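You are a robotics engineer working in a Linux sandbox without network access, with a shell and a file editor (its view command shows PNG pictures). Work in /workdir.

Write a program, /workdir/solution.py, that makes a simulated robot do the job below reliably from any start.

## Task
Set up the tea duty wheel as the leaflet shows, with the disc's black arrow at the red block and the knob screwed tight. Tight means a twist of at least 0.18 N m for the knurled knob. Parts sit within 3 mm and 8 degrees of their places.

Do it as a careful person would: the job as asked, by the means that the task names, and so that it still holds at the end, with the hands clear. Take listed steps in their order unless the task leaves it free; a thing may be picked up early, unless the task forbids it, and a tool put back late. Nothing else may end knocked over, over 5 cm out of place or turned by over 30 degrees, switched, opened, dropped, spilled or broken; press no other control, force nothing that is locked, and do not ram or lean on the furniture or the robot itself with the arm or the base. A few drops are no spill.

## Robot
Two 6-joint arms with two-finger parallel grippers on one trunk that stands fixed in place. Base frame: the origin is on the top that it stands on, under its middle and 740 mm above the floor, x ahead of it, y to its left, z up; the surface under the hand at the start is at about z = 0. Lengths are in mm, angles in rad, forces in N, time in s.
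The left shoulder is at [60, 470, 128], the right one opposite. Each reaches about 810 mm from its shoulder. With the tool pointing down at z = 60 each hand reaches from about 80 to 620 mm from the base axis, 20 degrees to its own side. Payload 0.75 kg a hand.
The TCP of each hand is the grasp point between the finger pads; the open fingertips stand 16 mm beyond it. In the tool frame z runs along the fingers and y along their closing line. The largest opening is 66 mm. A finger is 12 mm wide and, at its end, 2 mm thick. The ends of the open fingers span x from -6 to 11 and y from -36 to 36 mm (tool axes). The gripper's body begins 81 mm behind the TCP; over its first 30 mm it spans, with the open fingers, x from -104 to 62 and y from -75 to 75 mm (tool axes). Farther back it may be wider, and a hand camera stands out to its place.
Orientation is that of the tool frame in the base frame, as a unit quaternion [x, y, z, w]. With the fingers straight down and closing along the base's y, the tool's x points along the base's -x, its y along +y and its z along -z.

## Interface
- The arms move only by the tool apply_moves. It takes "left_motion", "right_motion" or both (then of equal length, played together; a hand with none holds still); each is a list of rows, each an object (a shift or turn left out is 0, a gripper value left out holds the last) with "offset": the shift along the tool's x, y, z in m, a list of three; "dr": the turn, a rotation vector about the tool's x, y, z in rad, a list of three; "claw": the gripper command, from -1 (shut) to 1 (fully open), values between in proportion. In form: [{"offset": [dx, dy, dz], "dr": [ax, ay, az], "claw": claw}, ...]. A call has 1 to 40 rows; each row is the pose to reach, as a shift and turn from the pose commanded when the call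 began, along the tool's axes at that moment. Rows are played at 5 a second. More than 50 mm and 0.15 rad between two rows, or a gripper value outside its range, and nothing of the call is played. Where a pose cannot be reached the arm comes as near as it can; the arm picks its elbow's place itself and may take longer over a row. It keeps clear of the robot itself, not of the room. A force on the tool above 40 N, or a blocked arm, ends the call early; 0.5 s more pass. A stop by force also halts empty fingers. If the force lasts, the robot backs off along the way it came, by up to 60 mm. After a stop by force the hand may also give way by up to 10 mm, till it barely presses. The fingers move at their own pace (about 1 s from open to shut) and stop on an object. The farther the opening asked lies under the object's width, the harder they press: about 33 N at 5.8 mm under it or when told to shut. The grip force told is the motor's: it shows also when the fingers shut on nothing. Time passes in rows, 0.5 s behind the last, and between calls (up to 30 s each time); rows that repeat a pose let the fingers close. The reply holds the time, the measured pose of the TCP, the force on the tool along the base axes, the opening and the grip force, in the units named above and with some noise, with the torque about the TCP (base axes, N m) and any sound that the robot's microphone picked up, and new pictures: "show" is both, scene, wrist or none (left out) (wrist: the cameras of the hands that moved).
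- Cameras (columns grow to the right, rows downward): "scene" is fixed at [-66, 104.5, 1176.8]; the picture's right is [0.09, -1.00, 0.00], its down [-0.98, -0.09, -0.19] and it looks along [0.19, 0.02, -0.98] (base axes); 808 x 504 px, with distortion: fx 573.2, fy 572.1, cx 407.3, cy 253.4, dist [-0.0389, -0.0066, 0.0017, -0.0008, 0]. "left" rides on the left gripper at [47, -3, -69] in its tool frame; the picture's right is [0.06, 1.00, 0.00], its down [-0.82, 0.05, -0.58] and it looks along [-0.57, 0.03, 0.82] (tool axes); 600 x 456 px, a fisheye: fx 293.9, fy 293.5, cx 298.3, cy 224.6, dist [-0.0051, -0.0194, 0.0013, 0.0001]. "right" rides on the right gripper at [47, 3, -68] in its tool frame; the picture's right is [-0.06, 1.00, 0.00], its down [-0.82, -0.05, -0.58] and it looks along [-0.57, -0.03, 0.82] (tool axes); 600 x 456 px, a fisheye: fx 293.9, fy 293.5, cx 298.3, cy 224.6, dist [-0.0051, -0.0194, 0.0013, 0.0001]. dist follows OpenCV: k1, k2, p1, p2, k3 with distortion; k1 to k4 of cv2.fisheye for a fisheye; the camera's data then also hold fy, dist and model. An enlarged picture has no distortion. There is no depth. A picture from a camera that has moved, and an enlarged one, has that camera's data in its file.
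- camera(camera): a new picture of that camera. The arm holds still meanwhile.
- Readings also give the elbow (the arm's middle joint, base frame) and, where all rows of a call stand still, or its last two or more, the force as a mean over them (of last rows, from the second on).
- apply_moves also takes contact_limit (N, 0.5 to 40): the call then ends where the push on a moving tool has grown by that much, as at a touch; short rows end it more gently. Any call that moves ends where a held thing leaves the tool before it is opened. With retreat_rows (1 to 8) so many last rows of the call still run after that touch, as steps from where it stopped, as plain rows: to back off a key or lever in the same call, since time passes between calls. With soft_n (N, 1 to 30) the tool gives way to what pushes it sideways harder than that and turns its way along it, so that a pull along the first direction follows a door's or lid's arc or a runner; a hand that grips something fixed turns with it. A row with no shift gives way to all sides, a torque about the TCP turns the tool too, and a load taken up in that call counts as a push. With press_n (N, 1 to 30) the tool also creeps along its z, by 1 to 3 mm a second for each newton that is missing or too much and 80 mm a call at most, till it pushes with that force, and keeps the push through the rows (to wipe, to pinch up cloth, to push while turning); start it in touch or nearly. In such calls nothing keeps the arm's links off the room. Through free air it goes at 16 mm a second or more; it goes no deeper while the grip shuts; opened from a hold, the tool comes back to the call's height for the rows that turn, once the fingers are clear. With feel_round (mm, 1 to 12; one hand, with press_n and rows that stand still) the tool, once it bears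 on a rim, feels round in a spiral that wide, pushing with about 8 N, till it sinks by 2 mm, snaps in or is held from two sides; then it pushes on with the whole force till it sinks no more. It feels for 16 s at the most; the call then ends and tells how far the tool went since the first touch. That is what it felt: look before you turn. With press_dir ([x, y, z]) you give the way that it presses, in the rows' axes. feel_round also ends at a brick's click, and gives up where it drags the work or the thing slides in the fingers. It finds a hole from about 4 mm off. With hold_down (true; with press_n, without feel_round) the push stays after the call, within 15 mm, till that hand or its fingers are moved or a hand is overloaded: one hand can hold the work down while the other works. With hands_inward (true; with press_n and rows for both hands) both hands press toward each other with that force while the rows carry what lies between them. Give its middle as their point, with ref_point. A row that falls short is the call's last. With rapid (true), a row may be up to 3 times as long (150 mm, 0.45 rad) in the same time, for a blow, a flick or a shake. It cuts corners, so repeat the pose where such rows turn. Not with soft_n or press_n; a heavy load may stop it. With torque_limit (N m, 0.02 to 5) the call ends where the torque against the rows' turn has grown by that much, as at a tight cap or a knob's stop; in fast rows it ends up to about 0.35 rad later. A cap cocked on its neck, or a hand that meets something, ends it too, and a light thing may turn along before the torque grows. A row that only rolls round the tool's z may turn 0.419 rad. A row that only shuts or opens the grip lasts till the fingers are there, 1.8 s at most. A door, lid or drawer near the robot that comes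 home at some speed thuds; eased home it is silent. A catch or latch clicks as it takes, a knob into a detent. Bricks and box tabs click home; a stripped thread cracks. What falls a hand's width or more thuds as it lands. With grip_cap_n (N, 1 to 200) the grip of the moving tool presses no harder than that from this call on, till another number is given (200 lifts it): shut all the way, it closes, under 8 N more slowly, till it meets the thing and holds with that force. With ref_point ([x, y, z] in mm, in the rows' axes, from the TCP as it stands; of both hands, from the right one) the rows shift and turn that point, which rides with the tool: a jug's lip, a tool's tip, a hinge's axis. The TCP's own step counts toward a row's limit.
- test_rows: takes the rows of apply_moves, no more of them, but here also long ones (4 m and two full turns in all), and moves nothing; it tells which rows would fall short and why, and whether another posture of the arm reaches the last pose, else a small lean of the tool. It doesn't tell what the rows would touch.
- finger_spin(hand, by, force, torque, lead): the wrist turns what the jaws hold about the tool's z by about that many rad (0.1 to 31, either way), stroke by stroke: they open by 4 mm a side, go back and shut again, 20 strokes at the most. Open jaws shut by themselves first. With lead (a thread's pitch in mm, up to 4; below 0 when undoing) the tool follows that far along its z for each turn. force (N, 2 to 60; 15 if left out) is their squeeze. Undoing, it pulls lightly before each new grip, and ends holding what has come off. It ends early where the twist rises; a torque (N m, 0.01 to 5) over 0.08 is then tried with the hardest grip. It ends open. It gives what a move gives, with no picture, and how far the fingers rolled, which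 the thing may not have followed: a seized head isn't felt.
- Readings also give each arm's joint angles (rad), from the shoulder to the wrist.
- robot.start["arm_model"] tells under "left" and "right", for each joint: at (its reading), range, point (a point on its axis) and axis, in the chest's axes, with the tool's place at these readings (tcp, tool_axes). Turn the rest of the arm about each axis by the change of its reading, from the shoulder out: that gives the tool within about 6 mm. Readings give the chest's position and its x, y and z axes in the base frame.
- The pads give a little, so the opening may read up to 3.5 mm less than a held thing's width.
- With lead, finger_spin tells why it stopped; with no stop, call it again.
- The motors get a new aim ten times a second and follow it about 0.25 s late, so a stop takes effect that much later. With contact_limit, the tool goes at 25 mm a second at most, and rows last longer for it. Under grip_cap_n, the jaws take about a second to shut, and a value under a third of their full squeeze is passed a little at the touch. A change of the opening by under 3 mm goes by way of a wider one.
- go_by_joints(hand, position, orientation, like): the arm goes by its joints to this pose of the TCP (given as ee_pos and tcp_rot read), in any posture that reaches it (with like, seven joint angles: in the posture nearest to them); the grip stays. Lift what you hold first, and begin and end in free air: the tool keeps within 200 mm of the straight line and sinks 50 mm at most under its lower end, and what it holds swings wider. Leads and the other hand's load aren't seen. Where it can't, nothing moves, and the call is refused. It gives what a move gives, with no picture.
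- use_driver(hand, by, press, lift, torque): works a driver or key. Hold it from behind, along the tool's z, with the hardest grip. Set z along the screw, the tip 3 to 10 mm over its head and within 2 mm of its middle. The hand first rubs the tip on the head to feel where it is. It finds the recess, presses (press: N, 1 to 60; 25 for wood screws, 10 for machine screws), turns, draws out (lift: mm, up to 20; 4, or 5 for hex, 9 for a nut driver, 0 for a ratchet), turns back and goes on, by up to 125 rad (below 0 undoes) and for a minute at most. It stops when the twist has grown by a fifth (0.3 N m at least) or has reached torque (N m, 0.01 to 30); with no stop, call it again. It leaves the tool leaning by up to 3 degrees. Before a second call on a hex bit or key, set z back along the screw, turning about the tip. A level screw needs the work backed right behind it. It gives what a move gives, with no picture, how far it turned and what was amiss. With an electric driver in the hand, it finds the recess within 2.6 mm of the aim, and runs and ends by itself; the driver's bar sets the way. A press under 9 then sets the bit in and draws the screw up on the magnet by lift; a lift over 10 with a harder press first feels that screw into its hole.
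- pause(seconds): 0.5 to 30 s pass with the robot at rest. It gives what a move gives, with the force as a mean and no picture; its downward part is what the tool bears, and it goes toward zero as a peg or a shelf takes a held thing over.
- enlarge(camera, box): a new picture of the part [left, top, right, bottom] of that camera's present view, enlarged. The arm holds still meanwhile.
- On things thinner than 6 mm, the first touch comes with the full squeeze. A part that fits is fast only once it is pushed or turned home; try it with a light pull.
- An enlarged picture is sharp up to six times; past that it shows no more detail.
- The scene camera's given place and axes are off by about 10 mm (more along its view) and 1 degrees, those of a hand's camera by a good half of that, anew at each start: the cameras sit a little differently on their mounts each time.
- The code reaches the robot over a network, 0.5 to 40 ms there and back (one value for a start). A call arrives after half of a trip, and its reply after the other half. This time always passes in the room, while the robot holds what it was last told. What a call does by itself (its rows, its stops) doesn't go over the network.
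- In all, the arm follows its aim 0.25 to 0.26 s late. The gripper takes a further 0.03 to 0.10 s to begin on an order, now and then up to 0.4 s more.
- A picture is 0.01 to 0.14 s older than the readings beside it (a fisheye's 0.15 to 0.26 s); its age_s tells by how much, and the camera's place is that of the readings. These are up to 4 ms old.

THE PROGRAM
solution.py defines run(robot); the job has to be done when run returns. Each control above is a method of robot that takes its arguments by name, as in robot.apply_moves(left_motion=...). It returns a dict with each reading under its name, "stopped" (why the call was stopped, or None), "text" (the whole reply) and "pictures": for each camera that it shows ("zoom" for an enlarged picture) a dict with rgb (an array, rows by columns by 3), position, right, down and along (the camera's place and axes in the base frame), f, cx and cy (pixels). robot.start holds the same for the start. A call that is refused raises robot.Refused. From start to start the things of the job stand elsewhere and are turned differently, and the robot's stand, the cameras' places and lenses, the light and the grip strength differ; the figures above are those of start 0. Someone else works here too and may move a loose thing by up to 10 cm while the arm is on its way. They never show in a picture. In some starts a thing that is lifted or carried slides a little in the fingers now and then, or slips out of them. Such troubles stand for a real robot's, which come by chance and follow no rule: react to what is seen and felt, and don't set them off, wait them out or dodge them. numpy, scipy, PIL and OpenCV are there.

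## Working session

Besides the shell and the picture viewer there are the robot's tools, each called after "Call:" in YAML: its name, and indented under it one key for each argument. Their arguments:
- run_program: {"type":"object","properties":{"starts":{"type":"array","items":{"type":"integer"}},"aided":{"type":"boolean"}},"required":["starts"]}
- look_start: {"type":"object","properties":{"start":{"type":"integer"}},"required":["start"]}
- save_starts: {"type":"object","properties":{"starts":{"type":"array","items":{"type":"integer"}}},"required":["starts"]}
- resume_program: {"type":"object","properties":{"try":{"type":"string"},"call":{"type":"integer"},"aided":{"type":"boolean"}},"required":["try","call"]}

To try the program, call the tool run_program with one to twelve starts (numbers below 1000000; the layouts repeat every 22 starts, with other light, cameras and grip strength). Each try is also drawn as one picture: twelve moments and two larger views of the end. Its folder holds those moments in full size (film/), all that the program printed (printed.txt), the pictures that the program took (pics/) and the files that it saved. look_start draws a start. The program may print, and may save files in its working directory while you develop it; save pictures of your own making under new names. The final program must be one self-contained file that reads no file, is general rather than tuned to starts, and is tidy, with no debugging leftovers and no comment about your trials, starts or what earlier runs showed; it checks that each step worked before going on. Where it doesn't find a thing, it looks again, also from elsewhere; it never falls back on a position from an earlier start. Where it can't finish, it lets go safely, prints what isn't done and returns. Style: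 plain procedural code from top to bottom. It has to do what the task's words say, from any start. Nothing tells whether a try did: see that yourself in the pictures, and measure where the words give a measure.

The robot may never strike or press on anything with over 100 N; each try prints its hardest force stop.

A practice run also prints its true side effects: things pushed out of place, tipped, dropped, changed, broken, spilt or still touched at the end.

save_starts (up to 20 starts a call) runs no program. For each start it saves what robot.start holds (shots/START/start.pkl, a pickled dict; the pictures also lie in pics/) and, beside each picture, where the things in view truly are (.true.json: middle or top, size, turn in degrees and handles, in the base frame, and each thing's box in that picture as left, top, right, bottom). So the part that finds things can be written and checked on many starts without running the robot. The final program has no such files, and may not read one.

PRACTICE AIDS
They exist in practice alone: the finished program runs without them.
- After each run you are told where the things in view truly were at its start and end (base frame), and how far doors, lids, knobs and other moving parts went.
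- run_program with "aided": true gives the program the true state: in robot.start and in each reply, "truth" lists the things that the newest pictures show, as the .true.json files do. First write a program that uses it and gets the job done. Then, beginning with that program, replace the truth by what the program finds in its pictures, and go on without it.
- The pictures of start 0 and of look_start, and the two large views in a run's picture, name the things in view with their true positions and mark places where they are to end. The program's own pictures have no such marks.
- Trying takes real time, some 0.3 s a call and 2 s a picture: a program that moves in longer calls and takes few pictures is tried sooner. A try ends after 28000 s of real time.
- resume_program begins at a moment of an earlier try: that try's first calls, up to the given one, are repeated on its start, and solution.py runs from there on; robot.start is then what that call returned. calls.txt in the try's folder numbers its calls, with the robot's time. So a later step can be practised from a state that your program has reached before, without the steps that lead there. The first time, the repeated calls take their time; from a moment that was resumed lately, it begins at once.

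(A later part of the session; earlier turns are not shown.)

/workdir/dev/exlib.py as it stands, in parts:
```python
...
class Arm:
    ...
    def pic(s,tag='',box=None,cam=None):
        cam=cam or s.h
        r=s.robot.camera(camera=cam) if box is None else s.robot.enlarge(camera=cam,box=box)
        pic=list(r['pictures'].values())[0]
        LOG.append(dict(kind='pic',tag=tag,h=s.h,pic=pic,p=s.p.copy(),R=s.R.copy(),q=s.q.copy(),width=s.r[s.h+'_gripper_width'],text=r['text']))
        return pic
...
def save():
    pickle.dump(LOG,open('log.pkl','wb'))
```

```bash
cd /workdir; d=$(ls -d runs/* | tail -1); ls $d; cat $d/printed.txt | cut -c1-200
```

```text
calls.txt
film
film.png
log.pkl
pics
printed.txt
solution.py
time: 2.4
left_ee_pos: [295.0, 194.4, 258.0]
left_tcp_rot: [0.002, 1.0, 0.005, -0.005]
left_ft_force: [0.6, -1.4, -0.1]
left_wrist_torque: [0.07, 0.0, 0.06]
left_gripper_width: 66.0
left_gripper_force: 0.0
left_joint angles: [0.864, 0.024, 0.0, 1.443, 0.002, 1.689, 0.86]
left_elbow: [102.8, 418.9, 426.9]
right_ee_pos: [333.6, -400.4, 259.0]
right_tcp_rot: [0.002, 1.0, 0.007, 0.0]
right_ft_force: [5.6, 1.6, 2.8]
right_wrist_torque: [0.02, -0.15, 0.0]
right_gripper_width: 66.0
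right_gripper_force: 0.1
right_joint angles: [0.241, -0.253, 0.0, 1.738, 0.014, 1.653, 0.244]
right_elbow: [42.9, -474.1, 433.0]
right joints allow a turn about the tool's z of: [2.793, -3.142]
chest position: [0.1, -0.0, 128.1]
chest axes: [[1.0, 0.0, 0.0], [0.0, 1.0, 0.0], [0.0, 0.0, 1.0]]
(array([0.7, 2.6, 1. ]), array([ 0.3,  0.1, -0.3])) [-2.6  7.9 -3.8]
taken
[260, 20, 140] 0 0 (array([ 0. , -2.5,  5.2]), array([-0.1, -0.1, -0.1])) [ 0.1 -1.3  3.5]
[215, -20, 140] -90 0 (array([0.8, 1.3, 0. ]), array([ 0. , -0.3,  0.3])) [-2.4  9.1 -2.9]
[215, -20, 100] -90 0 (array([1.4, 1.4, 5.6]), array([-0.2, -0.4,  0.2])) [ 1.5 -0.8  1.9]
[215, 20, 100] -45 0 (array([ 0.5, -1.1, -8.7]), array([ 1.2,  0.1, -0.5])) [ 2.8 -7.8 -0.5]
[290, 20, 70] -90 0 (array([-2.1,  0.5,  2. ]), array([ 0.3,  0. , -0. ])) [-2.6  5.4  0.3]
[170, 20, 140] -170 0 (array([ 2.4, -1.1, -8.9]), array([ 0.9, -0. ,  0.3])) [ 1.  -5.9 -1.2]
[215, 80, 140] 60 0 (array([-18.9, -25.9,  -6.9]), array([ 0.9, -0.6, 52.7])) [ 1.3 -6.1 -0.4]
[215, 20, 160] 0 20 (array([-18.1,  34.6, -27.3]), array([ 19.9, -14.3, 111.3])) [ 2.3 -8.5  0.9]
[215, 20, 160] 0 -20 (array([-21.8,  33.6, -19.4]), array([ 13.9, -10.7, 111.6])) [-4.8 12.1 -2.7]
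[250, 20, 110] 0 0 (array([-71. ,  77.8, -15.3]), array([ 15.3, -11.4, 112. ])) [ 3.  -8.4 -0.3]
32.9
0.0
66.0
0 [251.  20. 110.] [178.4  98.8  95.6] [ 15.1 -11.4 112. ] [ 3.5 -7.4 -1.9] [ 1.258  0.361  0.     1.548  0.007  1.51  -3.056]
0 [252.  20. 110.] [178.3  99.2  95.8] [ 15.1 -11.4 112. ] [ 3.1 -7.9 -0.9] [ 1.258  0.361  0.     1.55   0.007  1.51  -3.056]
0 [253.  20. 110.] [177.2 100.6  95.6] [ 15.2 -11.7 112. ] [ 2.5 -7.9 -0.1] [ 1.26   0.358  0.     1.557  0.007  1.51  -3.054]
0 [254.  20. 110.] [177.1 101.   96.5] [ 15.1 -11.4 112. ] [ 2.3 -7.5 -0.5] [ 1.26   0.353  0.     1.56   0.007  1.506 -3.058]
0 [255.  20. 110.] [176.8 102.3  96.5] [ 15.1 -11.4 112. ] [ 3.6 -7.3 -0.3] [ 1.26   0.347  0.     1.567  0.007  1.504 -3.058]
0 [256.  20. 110.] [176.5 103.3  97.5] [ 15.1 -11.3 112. ] [ 3.4 -7.4 -1. ] [ 1.26   0.342  0.     1.571  0.007  1.504 -3.058]
0 [257.  20. 110.] [176.1 104.2  97.6] [ 15.1 -11.3 112. ] [ 2.3 -8.1  0.2] [ 1.26   0.34   0.     1.574  0.007  1.504 -3.058]
0 [258.  20. 110.] [175.7 105.4  97.8] [ 15.1 -11.4 112. ] [ 3.1 -7.6 -0.3] [ 1.26   0.337  0.     1.581  0.007  1.503 -3.058]
0 [257.  20. 110.] [175.3 105.1  97.7] [ 14.9 -11.4 111.8] [ 1.4 -3.7 -1.4] [ 1.26   0.337  0.     1.581  0.007  1.501 -3.058]
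0 [256.  20. 110.] [175.3 105.   97.8] [ 14.9 -11.4 111.8] [ 1.4 -1.5 -0.9] [ 1.262  0.337  0.     1.581  0.007  1.501 -3.058]
0 [255.  20. 110.] [175.2 104.9  97.9] [ 14.9 -11.3 111.8] [-0.7  3.4 -2.5] [ 1.262  0.337  0.     1.58   0.007  1.501 -3.058]
0 [254.  20. 110.] [175.8 103.6  98.9] [ 14.7 -11.1 111.9] [-1.8  4.3 -1.2] [ 1.262  0.337  0.     1.574  0.007  1.501 -3.058]
0 [253.  20. 110.] [175.8 103.4  99. ] [ 14.5 -11.1 111.9] [-1.5  4.2 -1.7] [ 1.262  0.337  0.     1.574  0.007  1.501 -3.058]
0 [252.  20. 110.] [176.1 102.4 100.1] [ 14.5 -10.9 111.9] [-1.8  4.3 -2.3] [ 1.262  0.337  0.     1.571  0.007  1.501 -3.058]
0 [251.  20. 110.] [176.3 101.2 100.9] [ 14.3 -10.7 112. ] [-1.6  5.5 -2.4] [ 1.262  0.337  0.     1.567  0.007  1.503 -3.058]
0 [250.  20. 110.] [177.1  99.4 101.9] [ 14.1 -10.6 111.9] [-2.7  7.3 -1.5] [ 1.262  0.339  0.     1.559  0.007  1.503 -3.06 ]
0 [249.  20. 110.] [177.2  98.5 101.2] [ 14.1 -10.6 111.9] [-3.2  6.9  0. ] [ 1.262  0.342  0.     1.557  0.007  1.504 -3.06 ]
0 [248.  20. 110.] [177.8  97.1 100.9] [ 14.1 -10.6 111.9] [-2.1  6.8 -1.7] [ 1.262  0.347  0.     1.55   0.007  1.506 -3.06 ]
0 [247.  20. 110.] [177.9  96.6 100.7] [ 14.1 -10.6 111.9] [-2.7  7.2 -1.6] [ 1.262  0.349  0.     1.546  0.007  1.506 -3.06 ]
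0 [246.  20. 110.] [178.   95.8 100.3] [ 14.1 -10.6 111.9] [-2.2  6.5 -0.7] [ 1.262  0.353  0.     1.543  0.007  1.506 -3.06 ]
0 [245.  20. 110.] [178.4  94.7  99.7] [ 14.1 -10.6 111.9] [-2.2  6.4 -0.4] [ 1.262  0.358  0.     1.538  0.007  1.506 -3.06 ]
0 [244.  20. 110.] [178.8  93.6  99.2] [ 14.1 -10.6 111.9] [-2.2  6.6 -1.9] [ 1.262  0.361  0.     1.534  0.007  1.506 -3.06 ]
0 [243.  20. 110.] [179.1  92.8  98.5] [ 14.1 -10.6 111.9] [-2.8  7.5 -0.7] [ 1.262  0.365  0.     1.531  0.007  1.508 -3.06 ]
0 [242.  20. 110.] [179.5  91.8  99.1] [ 14.1 -10.6 111.9] [-2.7  6.5 -1.2] [ 1.262  0.367  0.     1.524  0.007  1.51  -3.06 ]
0 [243.  20. 110.] [179.5  91.8  99.2] [ 14.1 -10.6 111.9] [-0.2  1.4 -0.4] [ 1.262  0.367  0.     1.524  0.007  1.51  -3.06 ]
0 [244.  20. 110.] [179.5  91.8  99.2] [ 14.1 -10.6 111.9] [ 0.7 -1.2 -0.2] [ 1.262  0.367  0.     1.524  0.007  1.511 -3.06 ]
0 [245.  20. 110.] [179.4  92.4  98.7] [ 14.2 -10.7 111.9] [ 1.2 -4.1  1.2] [ 1.262  0.367  0.     1.527  0.007  1.511 -3.06 ]
0 [246.  20. 110.] [179.   93.2  98.3] [ 14.4 -10.8 111.9] [ 1.7 -5.1  0.5] [ 1.262  0.367  0.     1.529  0.007  1.51  -3.06 ]
0 [247.  20. 110.] [178.8  93.9  97.7] [ 14.5 -10.9 111.8] [ 1.5 -6.1 -0.2] [ 1.262  0.367  0.     1.532  0.007  1.51  -3.06 ]
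0 [248.  20. 110.] [178.4  95.4  96.6] [ 14.6 -11.1 111.8] [ 2.5 -6.2  0.2] [ 1.262  0.367  0.     1.538  0.007  1.51  -3.06 ]
0 [249.  20. 110.] [177.8  97.3  95. ] [ 15.  -11.4 111.7] [ 2.8 -8.4  0.2] [ 1.262  0.367  0.     1.545  0.007  1.51  -3.06 ]
0 [250.  20. 110.] [177.8  97.3  95. ] [ 15.  -11.4 111.7] [ 2.6 -7.  -0.5] [ 1.262  0.367  0.     1.545  0.007  1.51  -3.06 ]
1 [250.  21. 110.] [177.7  97.6  94.7] [ 15.  -11.4 111.7] [ 3.4 -8.   0.4] [ 1.262  0.365  0.     1.546  0.007  1.508 -3.06 ]
1 [250.  22. 110.] [177.7  97.7  94.7] [ 15.  -11.4 111.7] [ 2.4 -8.1 -1.2] [ 1.262  0.365  0.     1.546  0.007  1.508 -3.06 ]
1 [250.  23. 110.] [176.7  97.4  94.9] [ 15.  -11.4 111.7] [ 2.8 -6.1 -0.3] [ 1.264  0.365  0.     1.546  0.007  1.508 -3.058]
1 [250.  24. 110.] [175.3  97.1  94.8] [ 14.9 -11.4 111.7] [ 2.5 -6.4  0.4] [ 1.267  0.365  0.     1.548  0.007  1.508 -3.054]
1 [250.  25. 110.] [174.2  96.9  94.9] [ 14.9 -11.4 111.7] [ 2.3 -6.1  0.4] [ 1.271  0.363  0.     1.548  0.007  1.508 -3.053]
1 [250.  26. 110.] [174.2  96.9  94.9] [ 14.9 -11.4 111.7] [ 1.8 -6.7 -1. ] [ 1.271  0.363  0.     1.548  0.007  1.508 -3.053]
1 [250.  27. 110.] [173.1  96.5  95.1] [ 14.9 -11.4 111.7] [ 0.7 -3.4 -1.2] [ 1.272  0.363  0.     1.548  0.007  1.508 -3.049]
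1 [250.  28. 110.] [172.2  96.2  95.1] [ 14.9 -11.4 111.7] [ 0.7 -3.3 -1.2] [ 1.276  0.363  0.     1.548  0.009  1.508 -3.047]
1 [250.  27. 110.] [172.1  96.1  95.2] [ 14.9 -11.4 111.7] [ 1.2 -3.7 -1. ] [ 1.276  0.363  0.     1.548  0.009  1.508 -3.047]
1 [250.  26. 110.] [172.1  96.1  95.3] [ 14.9 -11.4 111.7] [ 1.5 -3.9 -1.7] [ 1.276  0.363  0.     1.548  0.009  1.508 -3.047]
1 [250.  25. 110.] [172.1  96.1  95.4] [ 14.8 -11.4 111.6] [ 2.  -5.4 -0.8] [ 1.276  0.363  0.     1.548  0.009  1.508 -3.049]
1 [250.  24. 110.] [172.6  96.5  95.2] [ 14.8 -11.3 111.6] [ 1.3 -3.8 -0.8] [ 1.274  0.361  0.     1.548  0.009  1.508 -3.051]
1 [250.  23. 110.] [173.8  96.6  95.5] [ 14.8 -11.3 111.6] [ 1.2 -3.9 -0.7] [ 1.271  0.361  0.     1.548  0.009  1.508 -3.054]
1 [250.  22. 110.] [174.8  96.8  95.5] [ 14.9 -11.3 111.7] [ 0.6 -4.  -1.4] [ 1.269  0.361  0.     1.548  0.009  1.508 -3.056]
1 [250.  21. 110.] [174.8  96.9  95.6] [ 14.9 -11.3 111.6] [ 2.8 -6.8 -0.7] [ 1.269  0.361  0.     1.548  0.009  1.508 -3.056]
1 [250.  20. 110.] [175.9  97.5  95.7] [ 14.9 -11.3 111.7] [ 0.9 -6.9 -1.4] [ 1.265  0.361  0.     1.548  0.009  1.508 -3.058]
1 [250.  19. 110.] [176.8  97.7  95.9] [ 14.9 -11.3 111.7] [ 1.3 -5.3 -1.5] [ 1.262  0.361  0.     1.548  0.007  1.508 -3.06 ]
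1 [250.  18. 110.] [176.8  97.8  95.9] [ 14.9 -11.3 111.7] [ 2.2 -6.6 -1. ] [ 1.262  0.361  0.     1.55   0.007  1.508 -3.06 ]
1 [250.  17. 110.] [178.1  98.3  95.8] [ 14.9 -11.3 111.8] [ 2.9 -6.1 -0.1] [ 1.26   0.36   0.     1.55   0.007  1.508 -3.06 ]
1 [250.  16. 110.] [178.8  98.6  95.8] [ 14.9 -11.3 112. ] [ 1.4 -5.4 -0.1] [ 1.258  0.36   0.     1.55   0.005  1.506 -3.06 ]
1 [250.  15. 110.] [178.9  98.7  95.8] [ 14.8 -11.4 111.9] [ 1.3 -4.8 -0.2] [ 1.258  0.36   0.     1.55   0.005  1.506 -3.06 ]
1 [250.  14. 110.] [179.9  99.3  95.9] [ 14.8 -11.4 112.1] [ 0.6 -6.   0.1] [ 1.255e+00  3.600e-01  0.000e+00  1.550e+00  3.000e-03  1.506e+00
 -3.060e+00]
1 [250.  13. 110.] [181.   99.6  95.9] [ 14.9 -11.4 112.2] [ 1.5 -5.3 -1.9] [ 1.253e+00  3.600e-01  0.000e+00  1.550e+00  3.000e-03  1.506e+00
 -3.060e+00]
1 [250.  12. 110.] [181.1  99.7  96. ] [ 14.8 -11.4 112.2] [ 1.9 -4.7 -0.8] [ 1.253e+00  3.600e-01  0.000e+00  1.550e+00  3.000e-03  1.506e+00
 -3.060e+00]
1 [250.  13. 110.] [181.1  99.8  96. ] [ 14.8 -11.4 112.2] [ 2.3 -5.8  0. ] [ 1.253e+00  3.580e-01  0.000e+00  1.552e+00  3.000e-03  1.506e+00
 -3.060e+00]
1 [250.  14. 110.] [181.1  99.9  96. ] [ 14.8 -11.4 112.2] [ 1.  -2.8 -2. ] [ 1.253e+00  3.580e-01  0.000e+00  1.552e+00  3.000e-03  1.506e+00
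 -3.060e+00]
1 [250.  15. 110.] [181.1  99.9  96.1] [ 14.8 -11.4 112.2] [ 1.4 -4.7 -1.3] [ 1.253e+00  3.580e-01  0.000e+00  1.552e+00  3.000e-03  1.506e+00
 -3.060e+00]
1 [250.  16. 110.] [181.1 100.   96.1] [ 14.8 -11.4 112.2] [ 2.2 -4.1 -1.2] [ 1.253e+00  3.580e-01  0.000e+00  1.552e+00  3.000e-03  1.506e+00
 -3.060e+00]
1 [250.  17. 110.] [180.8  99.9  96.2] [ 14.7 -11.4 112.2] [ 1.1 -2.8 -1.2] [ 1.253e+00  3.580e-01  0.000e+00  1.552e+00  3.000e-03  1.506e+00
 -3.058e+00]
1 [250.  18. 110.] [179.7  99.4  96.3] [ 14.7 -11.4 112.2] [ 1.5 -4.  -0.4] [ 1.257e+00  3.580e-01  0.000e+00  1.552e+00  3.000e-03  1.506e+00
 -3.054e+00]
1 [250.  19. 110.] [179.2  99.3  96.4] [ 14.8 -11.3 112. ] [ 0.9 -1.6 -0.9] [ 1.257  0.358  0.     1.552  0.005  1.506 -3.06 ]
1 [250.  20. 110.] [179.1  99.4  96.6] [ 14.8 -11.3 112. ] [ 1.1 -1.3 -1.3] [ 1.257  0.358  0.     1.552  0.005  1.506 -3.06 ]
2 [250.  20. 111.] [178.3  99.2  96.6] [ 14.9 -11.3 112. ] [ 0.3 -0.9 -1.8] [ 1.258  0.356  0.     1.552  0.007  1.508 -3.06 ]
2 [250.  20. 112.] [178.4  99.9  97.1] [ 15.1 -11.4 112. ] [-0.4  1.8 -3.9] [ 1.258  0.356  0.     1.55   0.007  1.513 -3.06 ]
2 [250.  20. 113.] [178.4  99.8  97.2] [ 15.1 -11.4 112. ] [ 0.2  1.4 -2.4] [ 1.258  0.356  0.     1.55   0.007  1.513 -3.06 ]
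2 [250.  20. 114.] [178.3 100.   97.5] [ 15.1 -11.4 112. ] [ 0.6  1.4 -2.8] [ 1.258  0.356  0.     1.55   0.007  1.515 -3.06 ]
2 [250.  20. 115.] [178.2  99.1  99.5] [ 15.1 -11.4 112. ] [-1.   0.7 -1.7] [ 1.258  0.356  0.     1.545  0.007  1.52  -3.06 ]
2 [250.  20. 116.] [178.1  99.2 100.6] [ 15.2 -11.5 112. ] [-0.4  1.6 -2.9] [ 1.258  0.356  0.     1.541  0.007  1.525 -3.06 ]
2 [250.  20. 117.] [178.1  99.1 100.8] [ 15.2 -11.5 112. ] [ 0.1  1.8 -3.4] [ 1.258  0.356  0.     1.539  0.007  1.527 -3.06 ]
2 [250.  20. 118.] [178.4  98.3 102.6] [ 15.1 -11.4 112. ] [-0.1  1.9 -2.8] [ 1.258  0.356  0.     1.534  0.007  1.531 -3.06 ]
2 [250.  20. 117.] [178.5  98.2 102.8] [ 15.1 -11.4 112. ] [-0.3  0.4 -1.3] [ 1.258  0.356  0.     1.534  0.007  1.531 -3.06 ]
2 [250.  20. 116.] [178.5  98.1 102.9] [ 15.1 -11.4 112. ] [ 0.5  0.3 -1.7] [ 1.258  0.356  0.     1.532  0.007  1.531 -3.06 ]
2 [250.  20. 115.] [178.5  98.  102.9] [ 15.1 -11.4 112. ] [ 0.8 -1.9 -0.2] [ 1.258  0.356  0.     1.532  0.007  1.531 -3.06 ]
2 [250.  20. 114.] [178.8  97.8 102.8] [ 14.9 -11.3 112. ] [ 1.3 -3.2 -0.3] [ 1.258  0.354  0.     1.532  0.007  1.529 -3.06 ]
2 [250.  20. 113.] [178.7  97.6 102.2] [ 14.8 -11.3 112. ] [ 1.9 -5.   0.5] [ 1.258  0.354  0.     1.536  0.007  1.524 -3.06 ]
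2 [250.  20. 112.] [178.7  97.3 102.1] [ 14.8 -11.  112. ] [ 1.9 -4.6  1.4] [ 1.258  0.354  0.     1.536  0.007  1.522 -3.06 ]
2 [250.  20. 111.] [178.2  97.7 100. ] [ 14.8 -11.  111.9] [ 2.1 -4.8  0.8] [ 1.26   0.354  0.     1.543  0.007  1.515 -3.06 ]
2 [250.  20. 110.] [177.9  98.5  99.3] [ 14.9 -11.1 111.9] [ 1.5 -5.3  0.3] [ 1.26   0.354  0.     1.546  0.007  1.513 -3.06 ]
2 [250.  20. 109.] [177.9  98.   98.5] [ 14.7 -11.  111.9] [ 1.  -4.6  2.5] [ 1.26   0.354  0.     1.548  0.007  1.508 -3.06 ]
2 [250.  20. 108.] [177.8  98.9  97.1] [ 14.8 -11.  111.9] [ 1.9 -4.5  2. ] [ 1.26   0.354  0.     1.553  0.007  1.506 -3.06 ]
2 [250.  20. 107.] [177.7  99.   96.8] [ 14.7 -11.  111.9] [ 2.3 -4.4  1.4] [ 1.26   0.354  0.     1.555  0.007  1.503 -3.06 ]
2 [250.  20. 106.] [177.7  98.9  96.5] [ 14.7 -11.  111.9] [ 1.4 -4.1  2.2] [ 1.26   0.354  0.     1.557  0.007  1.501 -3.06 ]
2 [250.  20. 105.] [177.8  98.9  95.8] [ 14.5 -11.  111.9] [ 1.9 -4.2  2. ] [ 1.26   0.354  0.     1.559  0.007  1.497 -3.06 ]
2 [250.  20. 104.] [177.6  99.2  94.9] [ 14.7 -11.  111.9] [ 1.9 -4.   1.3] [ 1.26   0.354  0.     1.56   0.007  1.496 -3.06 ]
2 [250.  20. 103.] [177.7  98.9  94.5] [ 14.4 -10.9 111.9] [ 1.6 -3.8  1. ] [ 1.26   0.354  0.     1.562  0.007  1.492 -3.06 ]
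2 [250.  20. 102.] [177.5  99.4  93.3] [ 14.4 -10.9 111.9] [ 0.9 -3.4  1.7] [ 1.26   0.354  0.     1.567  0.007  1.487 -3.06 ]
2 [250.  20. 103.] [177.3  99.8  92.9] [ 14.5 -11.  111.9] [ 1.7 -4.2  0.8] [ 1.26   0.354  0.     1.569  0.007  1.487 -3.06 ]
2 [250.  20. 104.] [177.3  99.9  92.9] [ 14.5 -11.  111.9] [-0.1 -1.2 -0.9] [ 1.26   0.354  0.     1.569  0.007  1.487 -3.06 ]
2 [250.  20. 105.] [177.2 100.4  93. ] [ 14.8 -11.1 111.9] [-0.6  2.  -2. ] [ 1.26   0.353  0.     1.569  0.007  1.491 -3.06 ]
2 [250.  20. 106.] [177.  100.7  93.2] [ 14.8 -11.1 111.9] [-0.3  1.2 -2.4] [ 1.26   0.353  0.     1.569  0.007  1.492 -3.06 ]
2 [250.  20. 107.] [176.8 100.8  93.8] [ 14.9 -11.1 111.8] [-0.5  3.1 -2. ] [ 1.26   0.353  0.     1.567  0.007  1.496 -3.06 ]
2 [250.  20. 108.] [176.9 100.9  94.3] [ 15.1 -11.3 111.8] [-0.7  2.8 -2.9] [ 1.26   0.353  0.     1.566  0.007  1.499 -3.06 ]
2 [250.  20. 109.] [176.9 100.3  95.7] [ 14.9 -11.1 111.8] [-1.5  2.8 -1.5] [ 1.26   0.353  0.     1.56   0.007  1.503 -3.06 ]
2 [250.  20. 110.] [176.9 100.1  96.6] [ 14.9 -11.1 111.8] [-0.9  2.9 -2.2] [ 1.26   0.353  0.     1.559  0.007  1.506 -3.06 ]
```

```bash
cd /workdir; cat > dev/mont.py <<'E'
import sys,numpy as np
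from PIL import Image, ImageDraw
def mont(ims,cols,out,scale=1,labels=None):
    ims=[Image.fromarray(i) if isinstance(i,np.ndarray) else (Image.open(i) if isinstance(i,str) else i) for i in ims]
    w=int(max(i.width for i in ims)*scale);h=int(max(i.height for i in ims)*scale)
    W=Image.new('RGB',(w*cols,h*((len(ims)+cols-1)//cols)))
    for k,i in enumerate(ims):
        i=i.convert('RGB').resize((int(i.width*scale),int(i.height*scale)),Image.LANCZOS)
        if labels: ImageDraw.Draw(i).text((3,3),str(labels[k]),fill=(255,255,0))
        W.paste(i,((k%cols)*w,(k//cols)*h))
    W.save(out)
if __name__=='__main__':
    mont(sys.argv[4:],int(sys.argv[1]),sys.argv[3],float(sys.argv[2]),[s.split('/')[-1] for s in sys.argv[4:]])
E
python3 -c "
import pickle,sys
sys.path.insert(0,'dev')
from mont import *
L=[l for l in pickle.load(open('runs/006_start2/log.pkl','rb')) if l['kind']=='pic']
mont([L[i]['pic']['rgb'] for i in [0,1,2,3,4,5,11,12,13]],3,'/tmp/a.png')
print(L[11]['pic']['rgb'].shape,{k:v for k,v in L[11]['pic'].items() if k!='rgb'},L[11]['text'])
"
```

```text
(600, 600, 3) {'position': array([206.5,  39.7, 148.6]), 'right': array([-0.8975, -0.4397, -0.0338]), 'down': array([-0.2996,  0.5516,  0.7783]), 'along': array([-0.3236,  0.7087, -0.6269]), 'f': 397.2, 'cx': 295.2, 'cy': 523.0, 'age_s': 0.193} 1.35 times; it has an f, cx and cy of its own
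```

View /tmp/a.png

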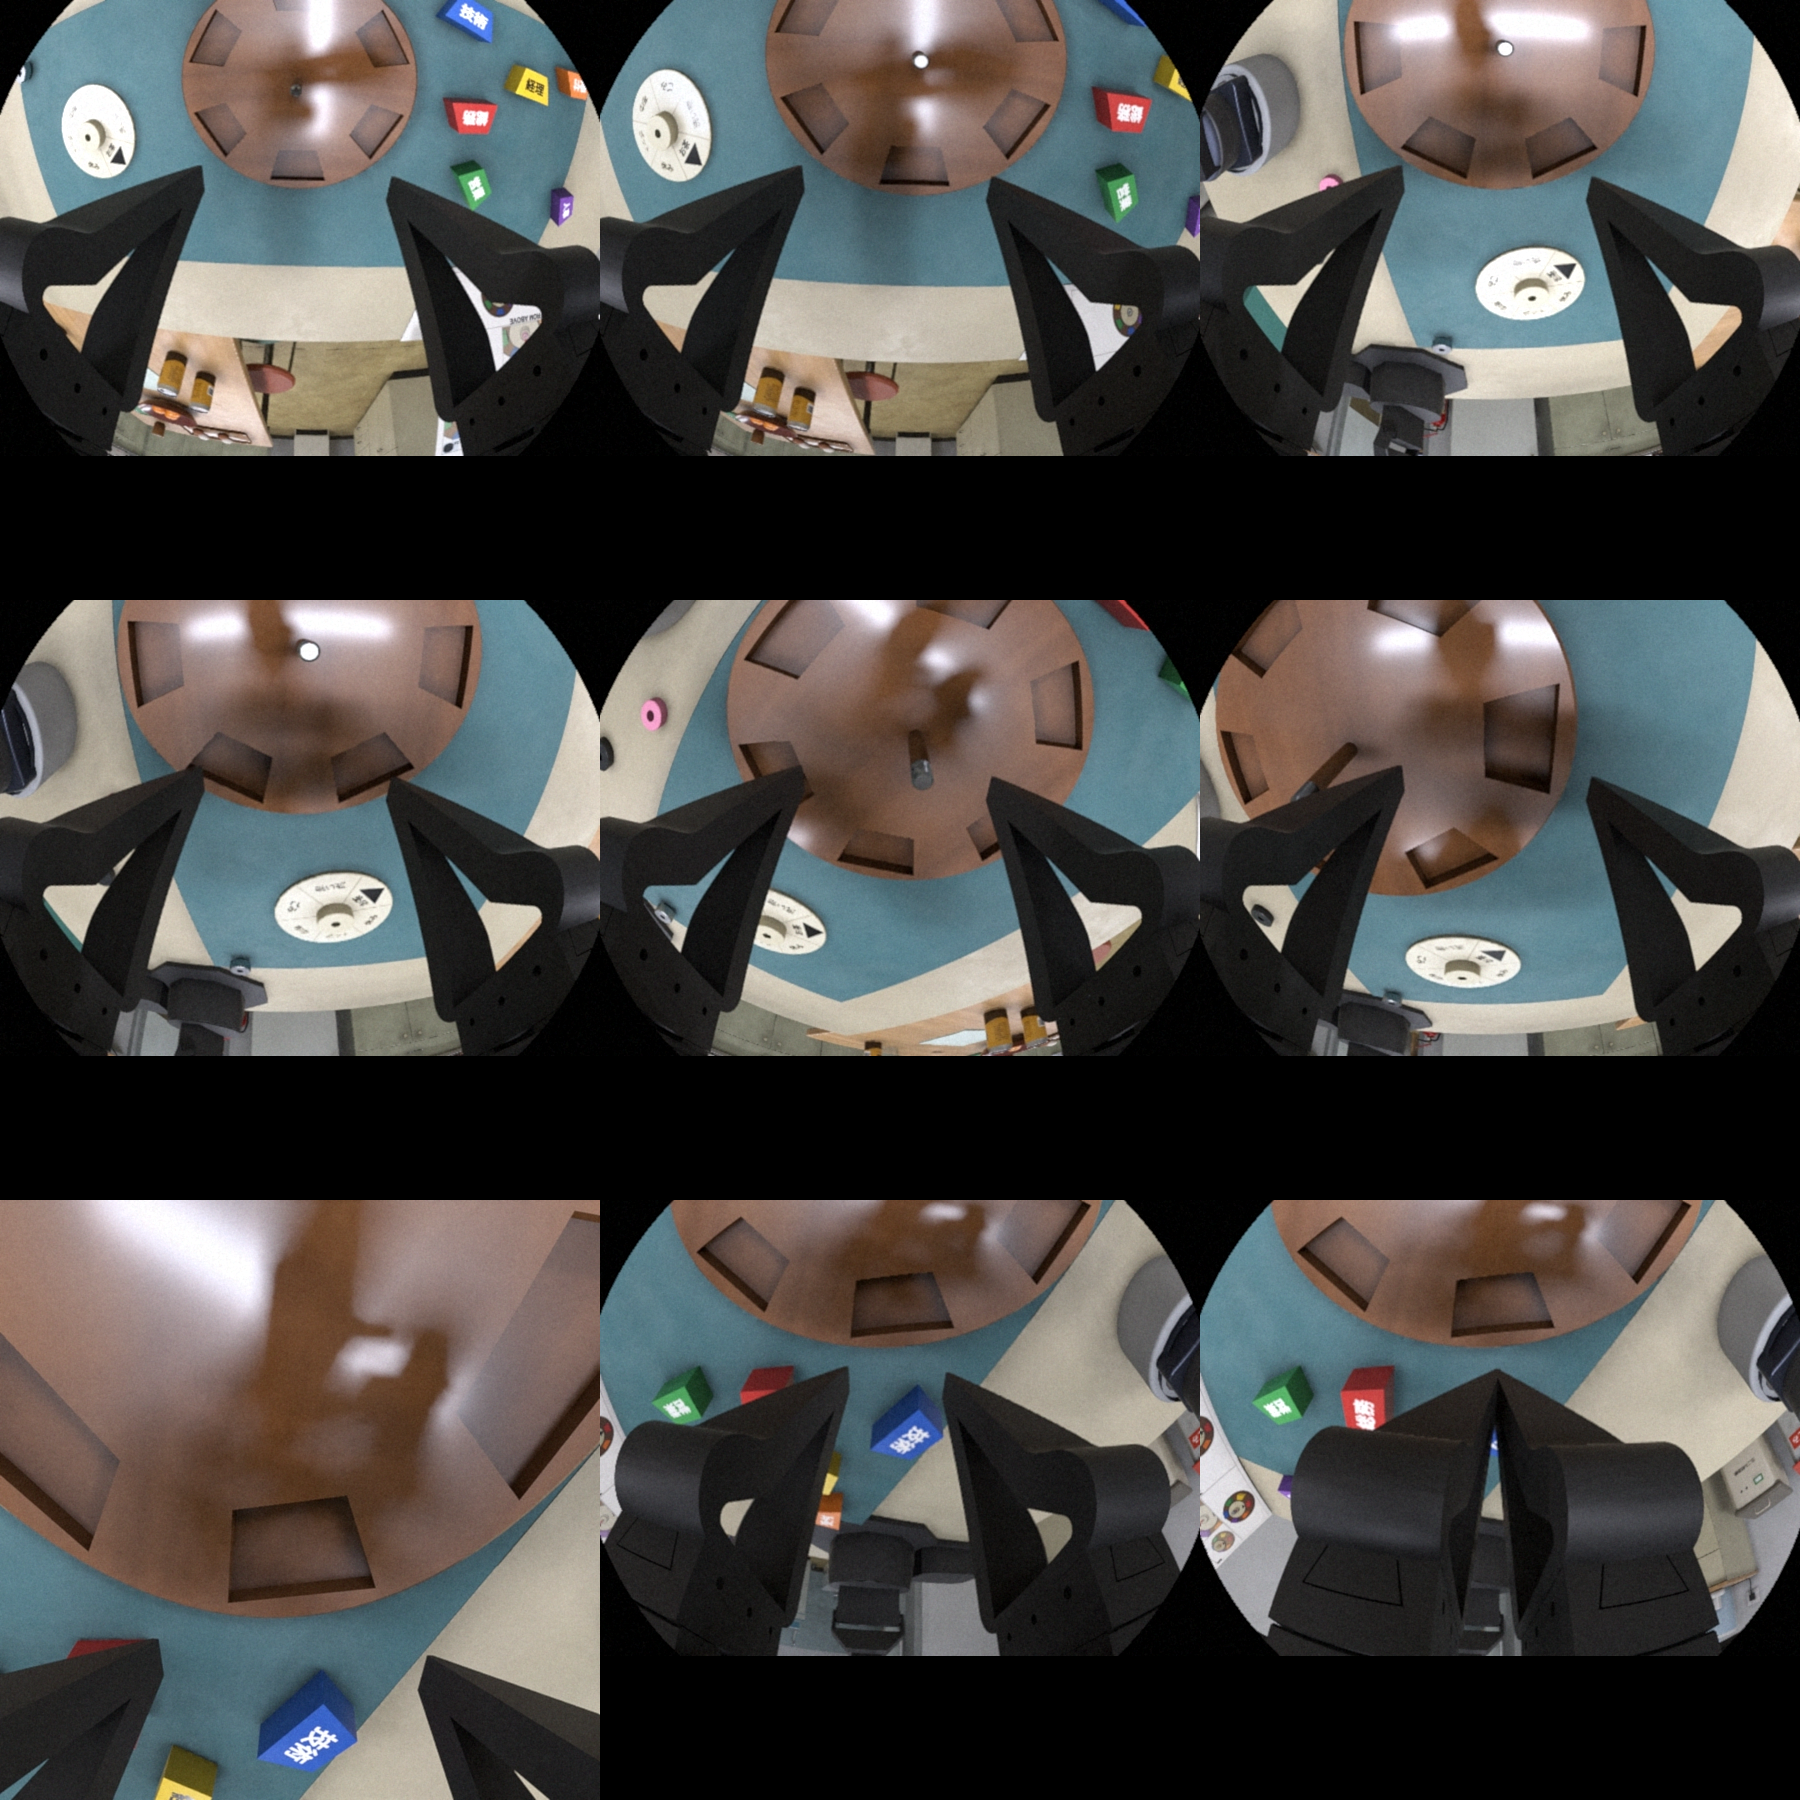

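```bash
cd /workdir; cat > dev/kin.py <<'E'
import numpy as np
from scipy.spatial.transform import Rotation as Rot
J=[0,1,3,4,5,6]
def rotm(w):
    a=np.linalg.norm(w)
    if a<1e-12:return np.eye(3)
    k=np.asarray(w)/a;K=np.array([[0,-k[2],k[1]],[k[2],0,-k[0]],[-k[1],k[0],0]])
    return np.eye(3)+np.sin(a)*K+(1-np.cos(a))*K@K
def rvec(R):return Rot.from_matrix(R).as_rotvec()
class Kin:
    def __init__(s,m):
        s.at=np.array(m['at'])[J];s.pt=np.array(m['point'])[J]+[0,0,128];s.ax=np.array(m['axis'])[J];s.ax/=np.linalg.norm(s.ax,axis=1)[:,None]
        s.tcp=np.array(m['tcp'])+[0,0,128];s.R=Rot.from_matrix(np.array(m['tool_axes']).T).as_matrix();s.rng=np.array(m['range'])[J]
    def fk(s,q,jac=False):
        R=np.eye(3);t=np.zeros(3);A=[];P=[]
        for i in range(6):
            a=R@s.ax[i];p=R@s.pt[i]+t;A.append(a);P.append(p)
            Q=rotm(a*(q[i]-s.at[i]));R=Q@R;t=Q@(t-p)+p
        p=R@s.tcp+t;R=R@s.R
        if jac:
            A=np.array(A);P=np.array(P);return p,R,np.vstack([np.cross(A,p-P).T,A.T]),P,A
        return p,R
    def ik(s,p,R,q):
        q=np.array(q,float)
        for i in range(30):
            p0,R0,Jc,_,_=s.fk(q,True);e=np.r_[p-p0,rvec(R@R0.T)]
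            d=np.linalg.solve(Jc,e);q+=d*min(1,.4/max(abs(d).max(),1e-9))
            if abs(d).max()<1e-7:break
        return q
E
python3 - <<'E'
import pickle,sys,numpy as np
sys.path.insert(0,'dev')
from kin import *
np.set_printoptions(precision=1,suppress=True,linewidth=200)
st=pickle.load(open('shots/2/start.pkl','rb'));K=Kin(st['arm_model']['left'])
L=[l for l in pickle.load(open('runs/006_start2/log.pkl','rb')) if l['kind']=='move' and l['h']=='left']
qp=np.array(st['left_joint angles'])[J]
for l in L[:7]:
    r=l['r'];q=np.array(r['left_joint angles'])[J];p,R=K.fk(q)
    qm=K.ik(np.array(r['left_ee_pos']),Rot.from_quat(r['left_tcp_rot']).as_matrix(),q)
    qc=K.ik(l['cp'],l['cR'],q)
    print('fkerr',p-r['left_ee_pos'],'qm-q',(qm-q)*1e3,'qc-q',(qc-q)*1e3,np.sign(q-qp));qp=q
print(L[7]['r']['text'][:300]);print(L[7]['r'].keys())
E
```

```text
fkerr [ 0.3 -0.2 -0. ] qm-q [ 0.2  0.6 -1.   0.5  2.6  0.5] qc-q [ 3.3  4.2 -3.4  0.8 -4.9  9.7] [ 1.  1. -1.  0. -1.  1.]
fkerr [ 0.4 -0.1  0.2] qm-q [ 0.8 -1.4  3.  -0.2 -2.3  0.1] qc-q [ -1.7  -6.9  29.5   0.8 -20.6  -0.5] [-1.  1.  1.  0. -1. -1.]
fkerr [ 0.   0.2 -0.6] qm-q [ 0.4 -0.5 -1.2 -0.6  0.4  2.7] qc-q [  0.6   5.5 -11.4   4.8   6.3  -3. ] [ 1.  1. -1. -1.  1. -1.]
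fkerr [-0.4 -0.6  0. ] qm-q [-0.7  0.9 -1.5 -0.7  3.8 -0.7] qc-q [ 0.6 12.8 -3.2  4.8 -0.3 -3. ] [ 0.  1.  1.  0. -1.  0.]
fkerr [-0.1  0.1 -0.1] qm-q [-0.4  0.5 -1.1  0.8  0.9 -0.9] qc-q [ -2.  -25.2  11.2   5.4  -5.7   5.7] [-1. -1.  1.  0. -1.  1.]
fkerr [-0.4  0.  -0.2] qm-q [-0.3 -0.1 -0.7 -1.   0.1  0.9] qc-q [-4.5  3.2  0.4  1.6 -9.4 -4. ] [-1.  1. -1.  1. -1. -1.]
fkerr [0.3 0.3 0.2] qm-q [ 0.8  0.8 -0.6 -0.2 -0.2 -0.4] qc-q [  3.4 -21.1   3.7   4.2   1.9  -4.3] [ 1. -1.  1. -1.  1. -1.]
time: 20.9
left_ee_pos: [196.1, 54.1, 133.1]
left_tcp_rot: [0.832, -0.554, -0.004, -0.008]
left_ft_force: [1.3, -6.1, -0.4]
left_wrist_torque: [-0.16, 0.0, 0.02]
left_gripper_width: 66.0
left_gripper_force: 0.1
left_joint angles: [1.258, 0.307, 0.0, 1.475, -0.007, 1.375, -3.058]
left_elbow: [105.1, 
dict_keys(['stopped', 'text', 'time', 'left_ee_pos', 'left_tcp_rot', 'left_ft_force', 'left_wrist_torque', 'left_gripper_width', 'left_gripper_force', 'left_joint angles', 'left_elbow', 'left hand out of reach, approached as far as the arm can', 'right_ee_pos', 'right_tcp_rot', 'right_ft_force', 'right_wrist_torque', 'right_gripper_width', 'right_gripper_force', 'right_joint angles', 'right_elbow', "left joints allow a turn about the tool's z of", 'chest position', 'chest axes'])
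```

```bash
cd /workdir; cat > dev/vis.py <<'E'
import numpy as np, cv2
from kin import rotm, rvec
def pose(R=np.eye(3),t=(0,0,0)):
    T=np.eye(4);T[:3,:3]=R;T[:3,3]=t;return T
inv=np.linalg.inv
def app(T,P):return np.asarray(P)@T[:3,:3].T+T[:3,3]
def campose(pic):
    R=np.array([pic['right'],pic['down'],pic['along']],float).T
    u,_,v=np.linalg.svd(R);return pose(u@v,pic['position'])
def project(pic,P):
    P=np.asarray(P,float);x,y,z=P[...,0],P[...,1],P[...,2];m=pic.get('model')
    if m=='fisheye':
        r=np.hypot(x,y)+1e-9;t=np.arctan2(r,z);k=pic['dist'];t2=t*t
        s=t*(1+t2*(k[0]+t2*(k[1]+t2*(k[2]+t2*k[3]))))/r;a,b=x*s,y*s
    else:
        z=np.maximum(z,1e-3);a,b=x/z,y/z
        if m=='radial':
            k=pic['dist'];r2=np.minimum(a*a+b*b,2);s=1+r2*(k[0]+r2*(k[1]+r2*k[4]))
            a,b=a*s+2*k[2]*a*b+k[3]*(r2+2*a*a),b*s+k[2]*(r2+2*b*b)+2*k[3]*a*b
    return np.stack([pic['f']*a+pic['cx'],pic.get('fy',pic['f'])*b+pic['cy']],-1)
def rays(pic,uv):
    uv=np.asarray(uv,float);a=(uv[...,0]-pic['cx'])/pic['f'];b=(uv[...,1]-pic['cy'])/pic.get('fy',pic['f']);m=pic.get('model')
    if m=='fisheye':
        d=np.hypot(a,b)+1e-9;t=d.copy();k=pic['dist']
        for _ in range(12):
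            t2=t*t;t=d/(1+t2*(k[0]+t2*(k[1]+t2*(k[2]+t2*k[3]))))
        return np.stack([a/d*np.sin(t),b/d*np.sin(t),np.cos(t)],-1)
    x,y=a,b
    if m=='radial':
        k=pic['dist']
        for _ in range(6):
            r2=x*x+y*y;s=1+r2*(k[0]+r2*(k[1]+r2*k[4]))
            x,y=(a-2*k[2]*x*y-k[3]*(r2+2*x*x))/s,(b-k[2]*(r2+2*y*y)-2*k[3]*x*y)/s
    v=np.stack([x,y,np.ones_like(x)],-1);return v/np.linalg.norm(v,axis=-1,keepdims=True)
def sample(img,uv):
    uv=np.asarray(uv,np.float32);sh=uv.shape[:-1];u=uv.reshape(sh[0],-1,2) if len(sh)>1 else uv.reshape(-1,1,2)
    o=cv2.remap(img,u[...,0].copy(),u[...,1].copy(),cv2.INTER_LINEAR,borderMode=cv2.BORDER_CONSTANT)
    return o.reshape(sh+img.shape[2:])
def ortho(pic,Tco,x0,x1,y0,y1,z,res):
    X,Y=np.meshgrid(np.arange(x0,x1,res),np.arange(y1,y0,-res))
    return sample(pic['rgb'],project(pic,app(Tco,np.stack([X,Y,X*0+z],-1))))
E
python3 - <<'E'
import pickle,sys,numpy as np
sys.path.insert(0,'dev')
from vis import *
from mont import *
L=[l for l in pickle.load(open('runs/006_start2/log.pkl','rb')) if l['kind']=='pic']
ims=[]
for i in [0,1,4,5]:
    p=L[i]['pic'];T=inv(campose(p))@pose(t=(215,20,0))
    o=ortho(p,T,-130,130,-130,130,25,.4).copy()
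    cv2.circle(o,(325,325),262,(255,255,0),1);ims.append(o)
mont(ims,2,'/tmp/a.png')
E
```

```text
(no output)
```

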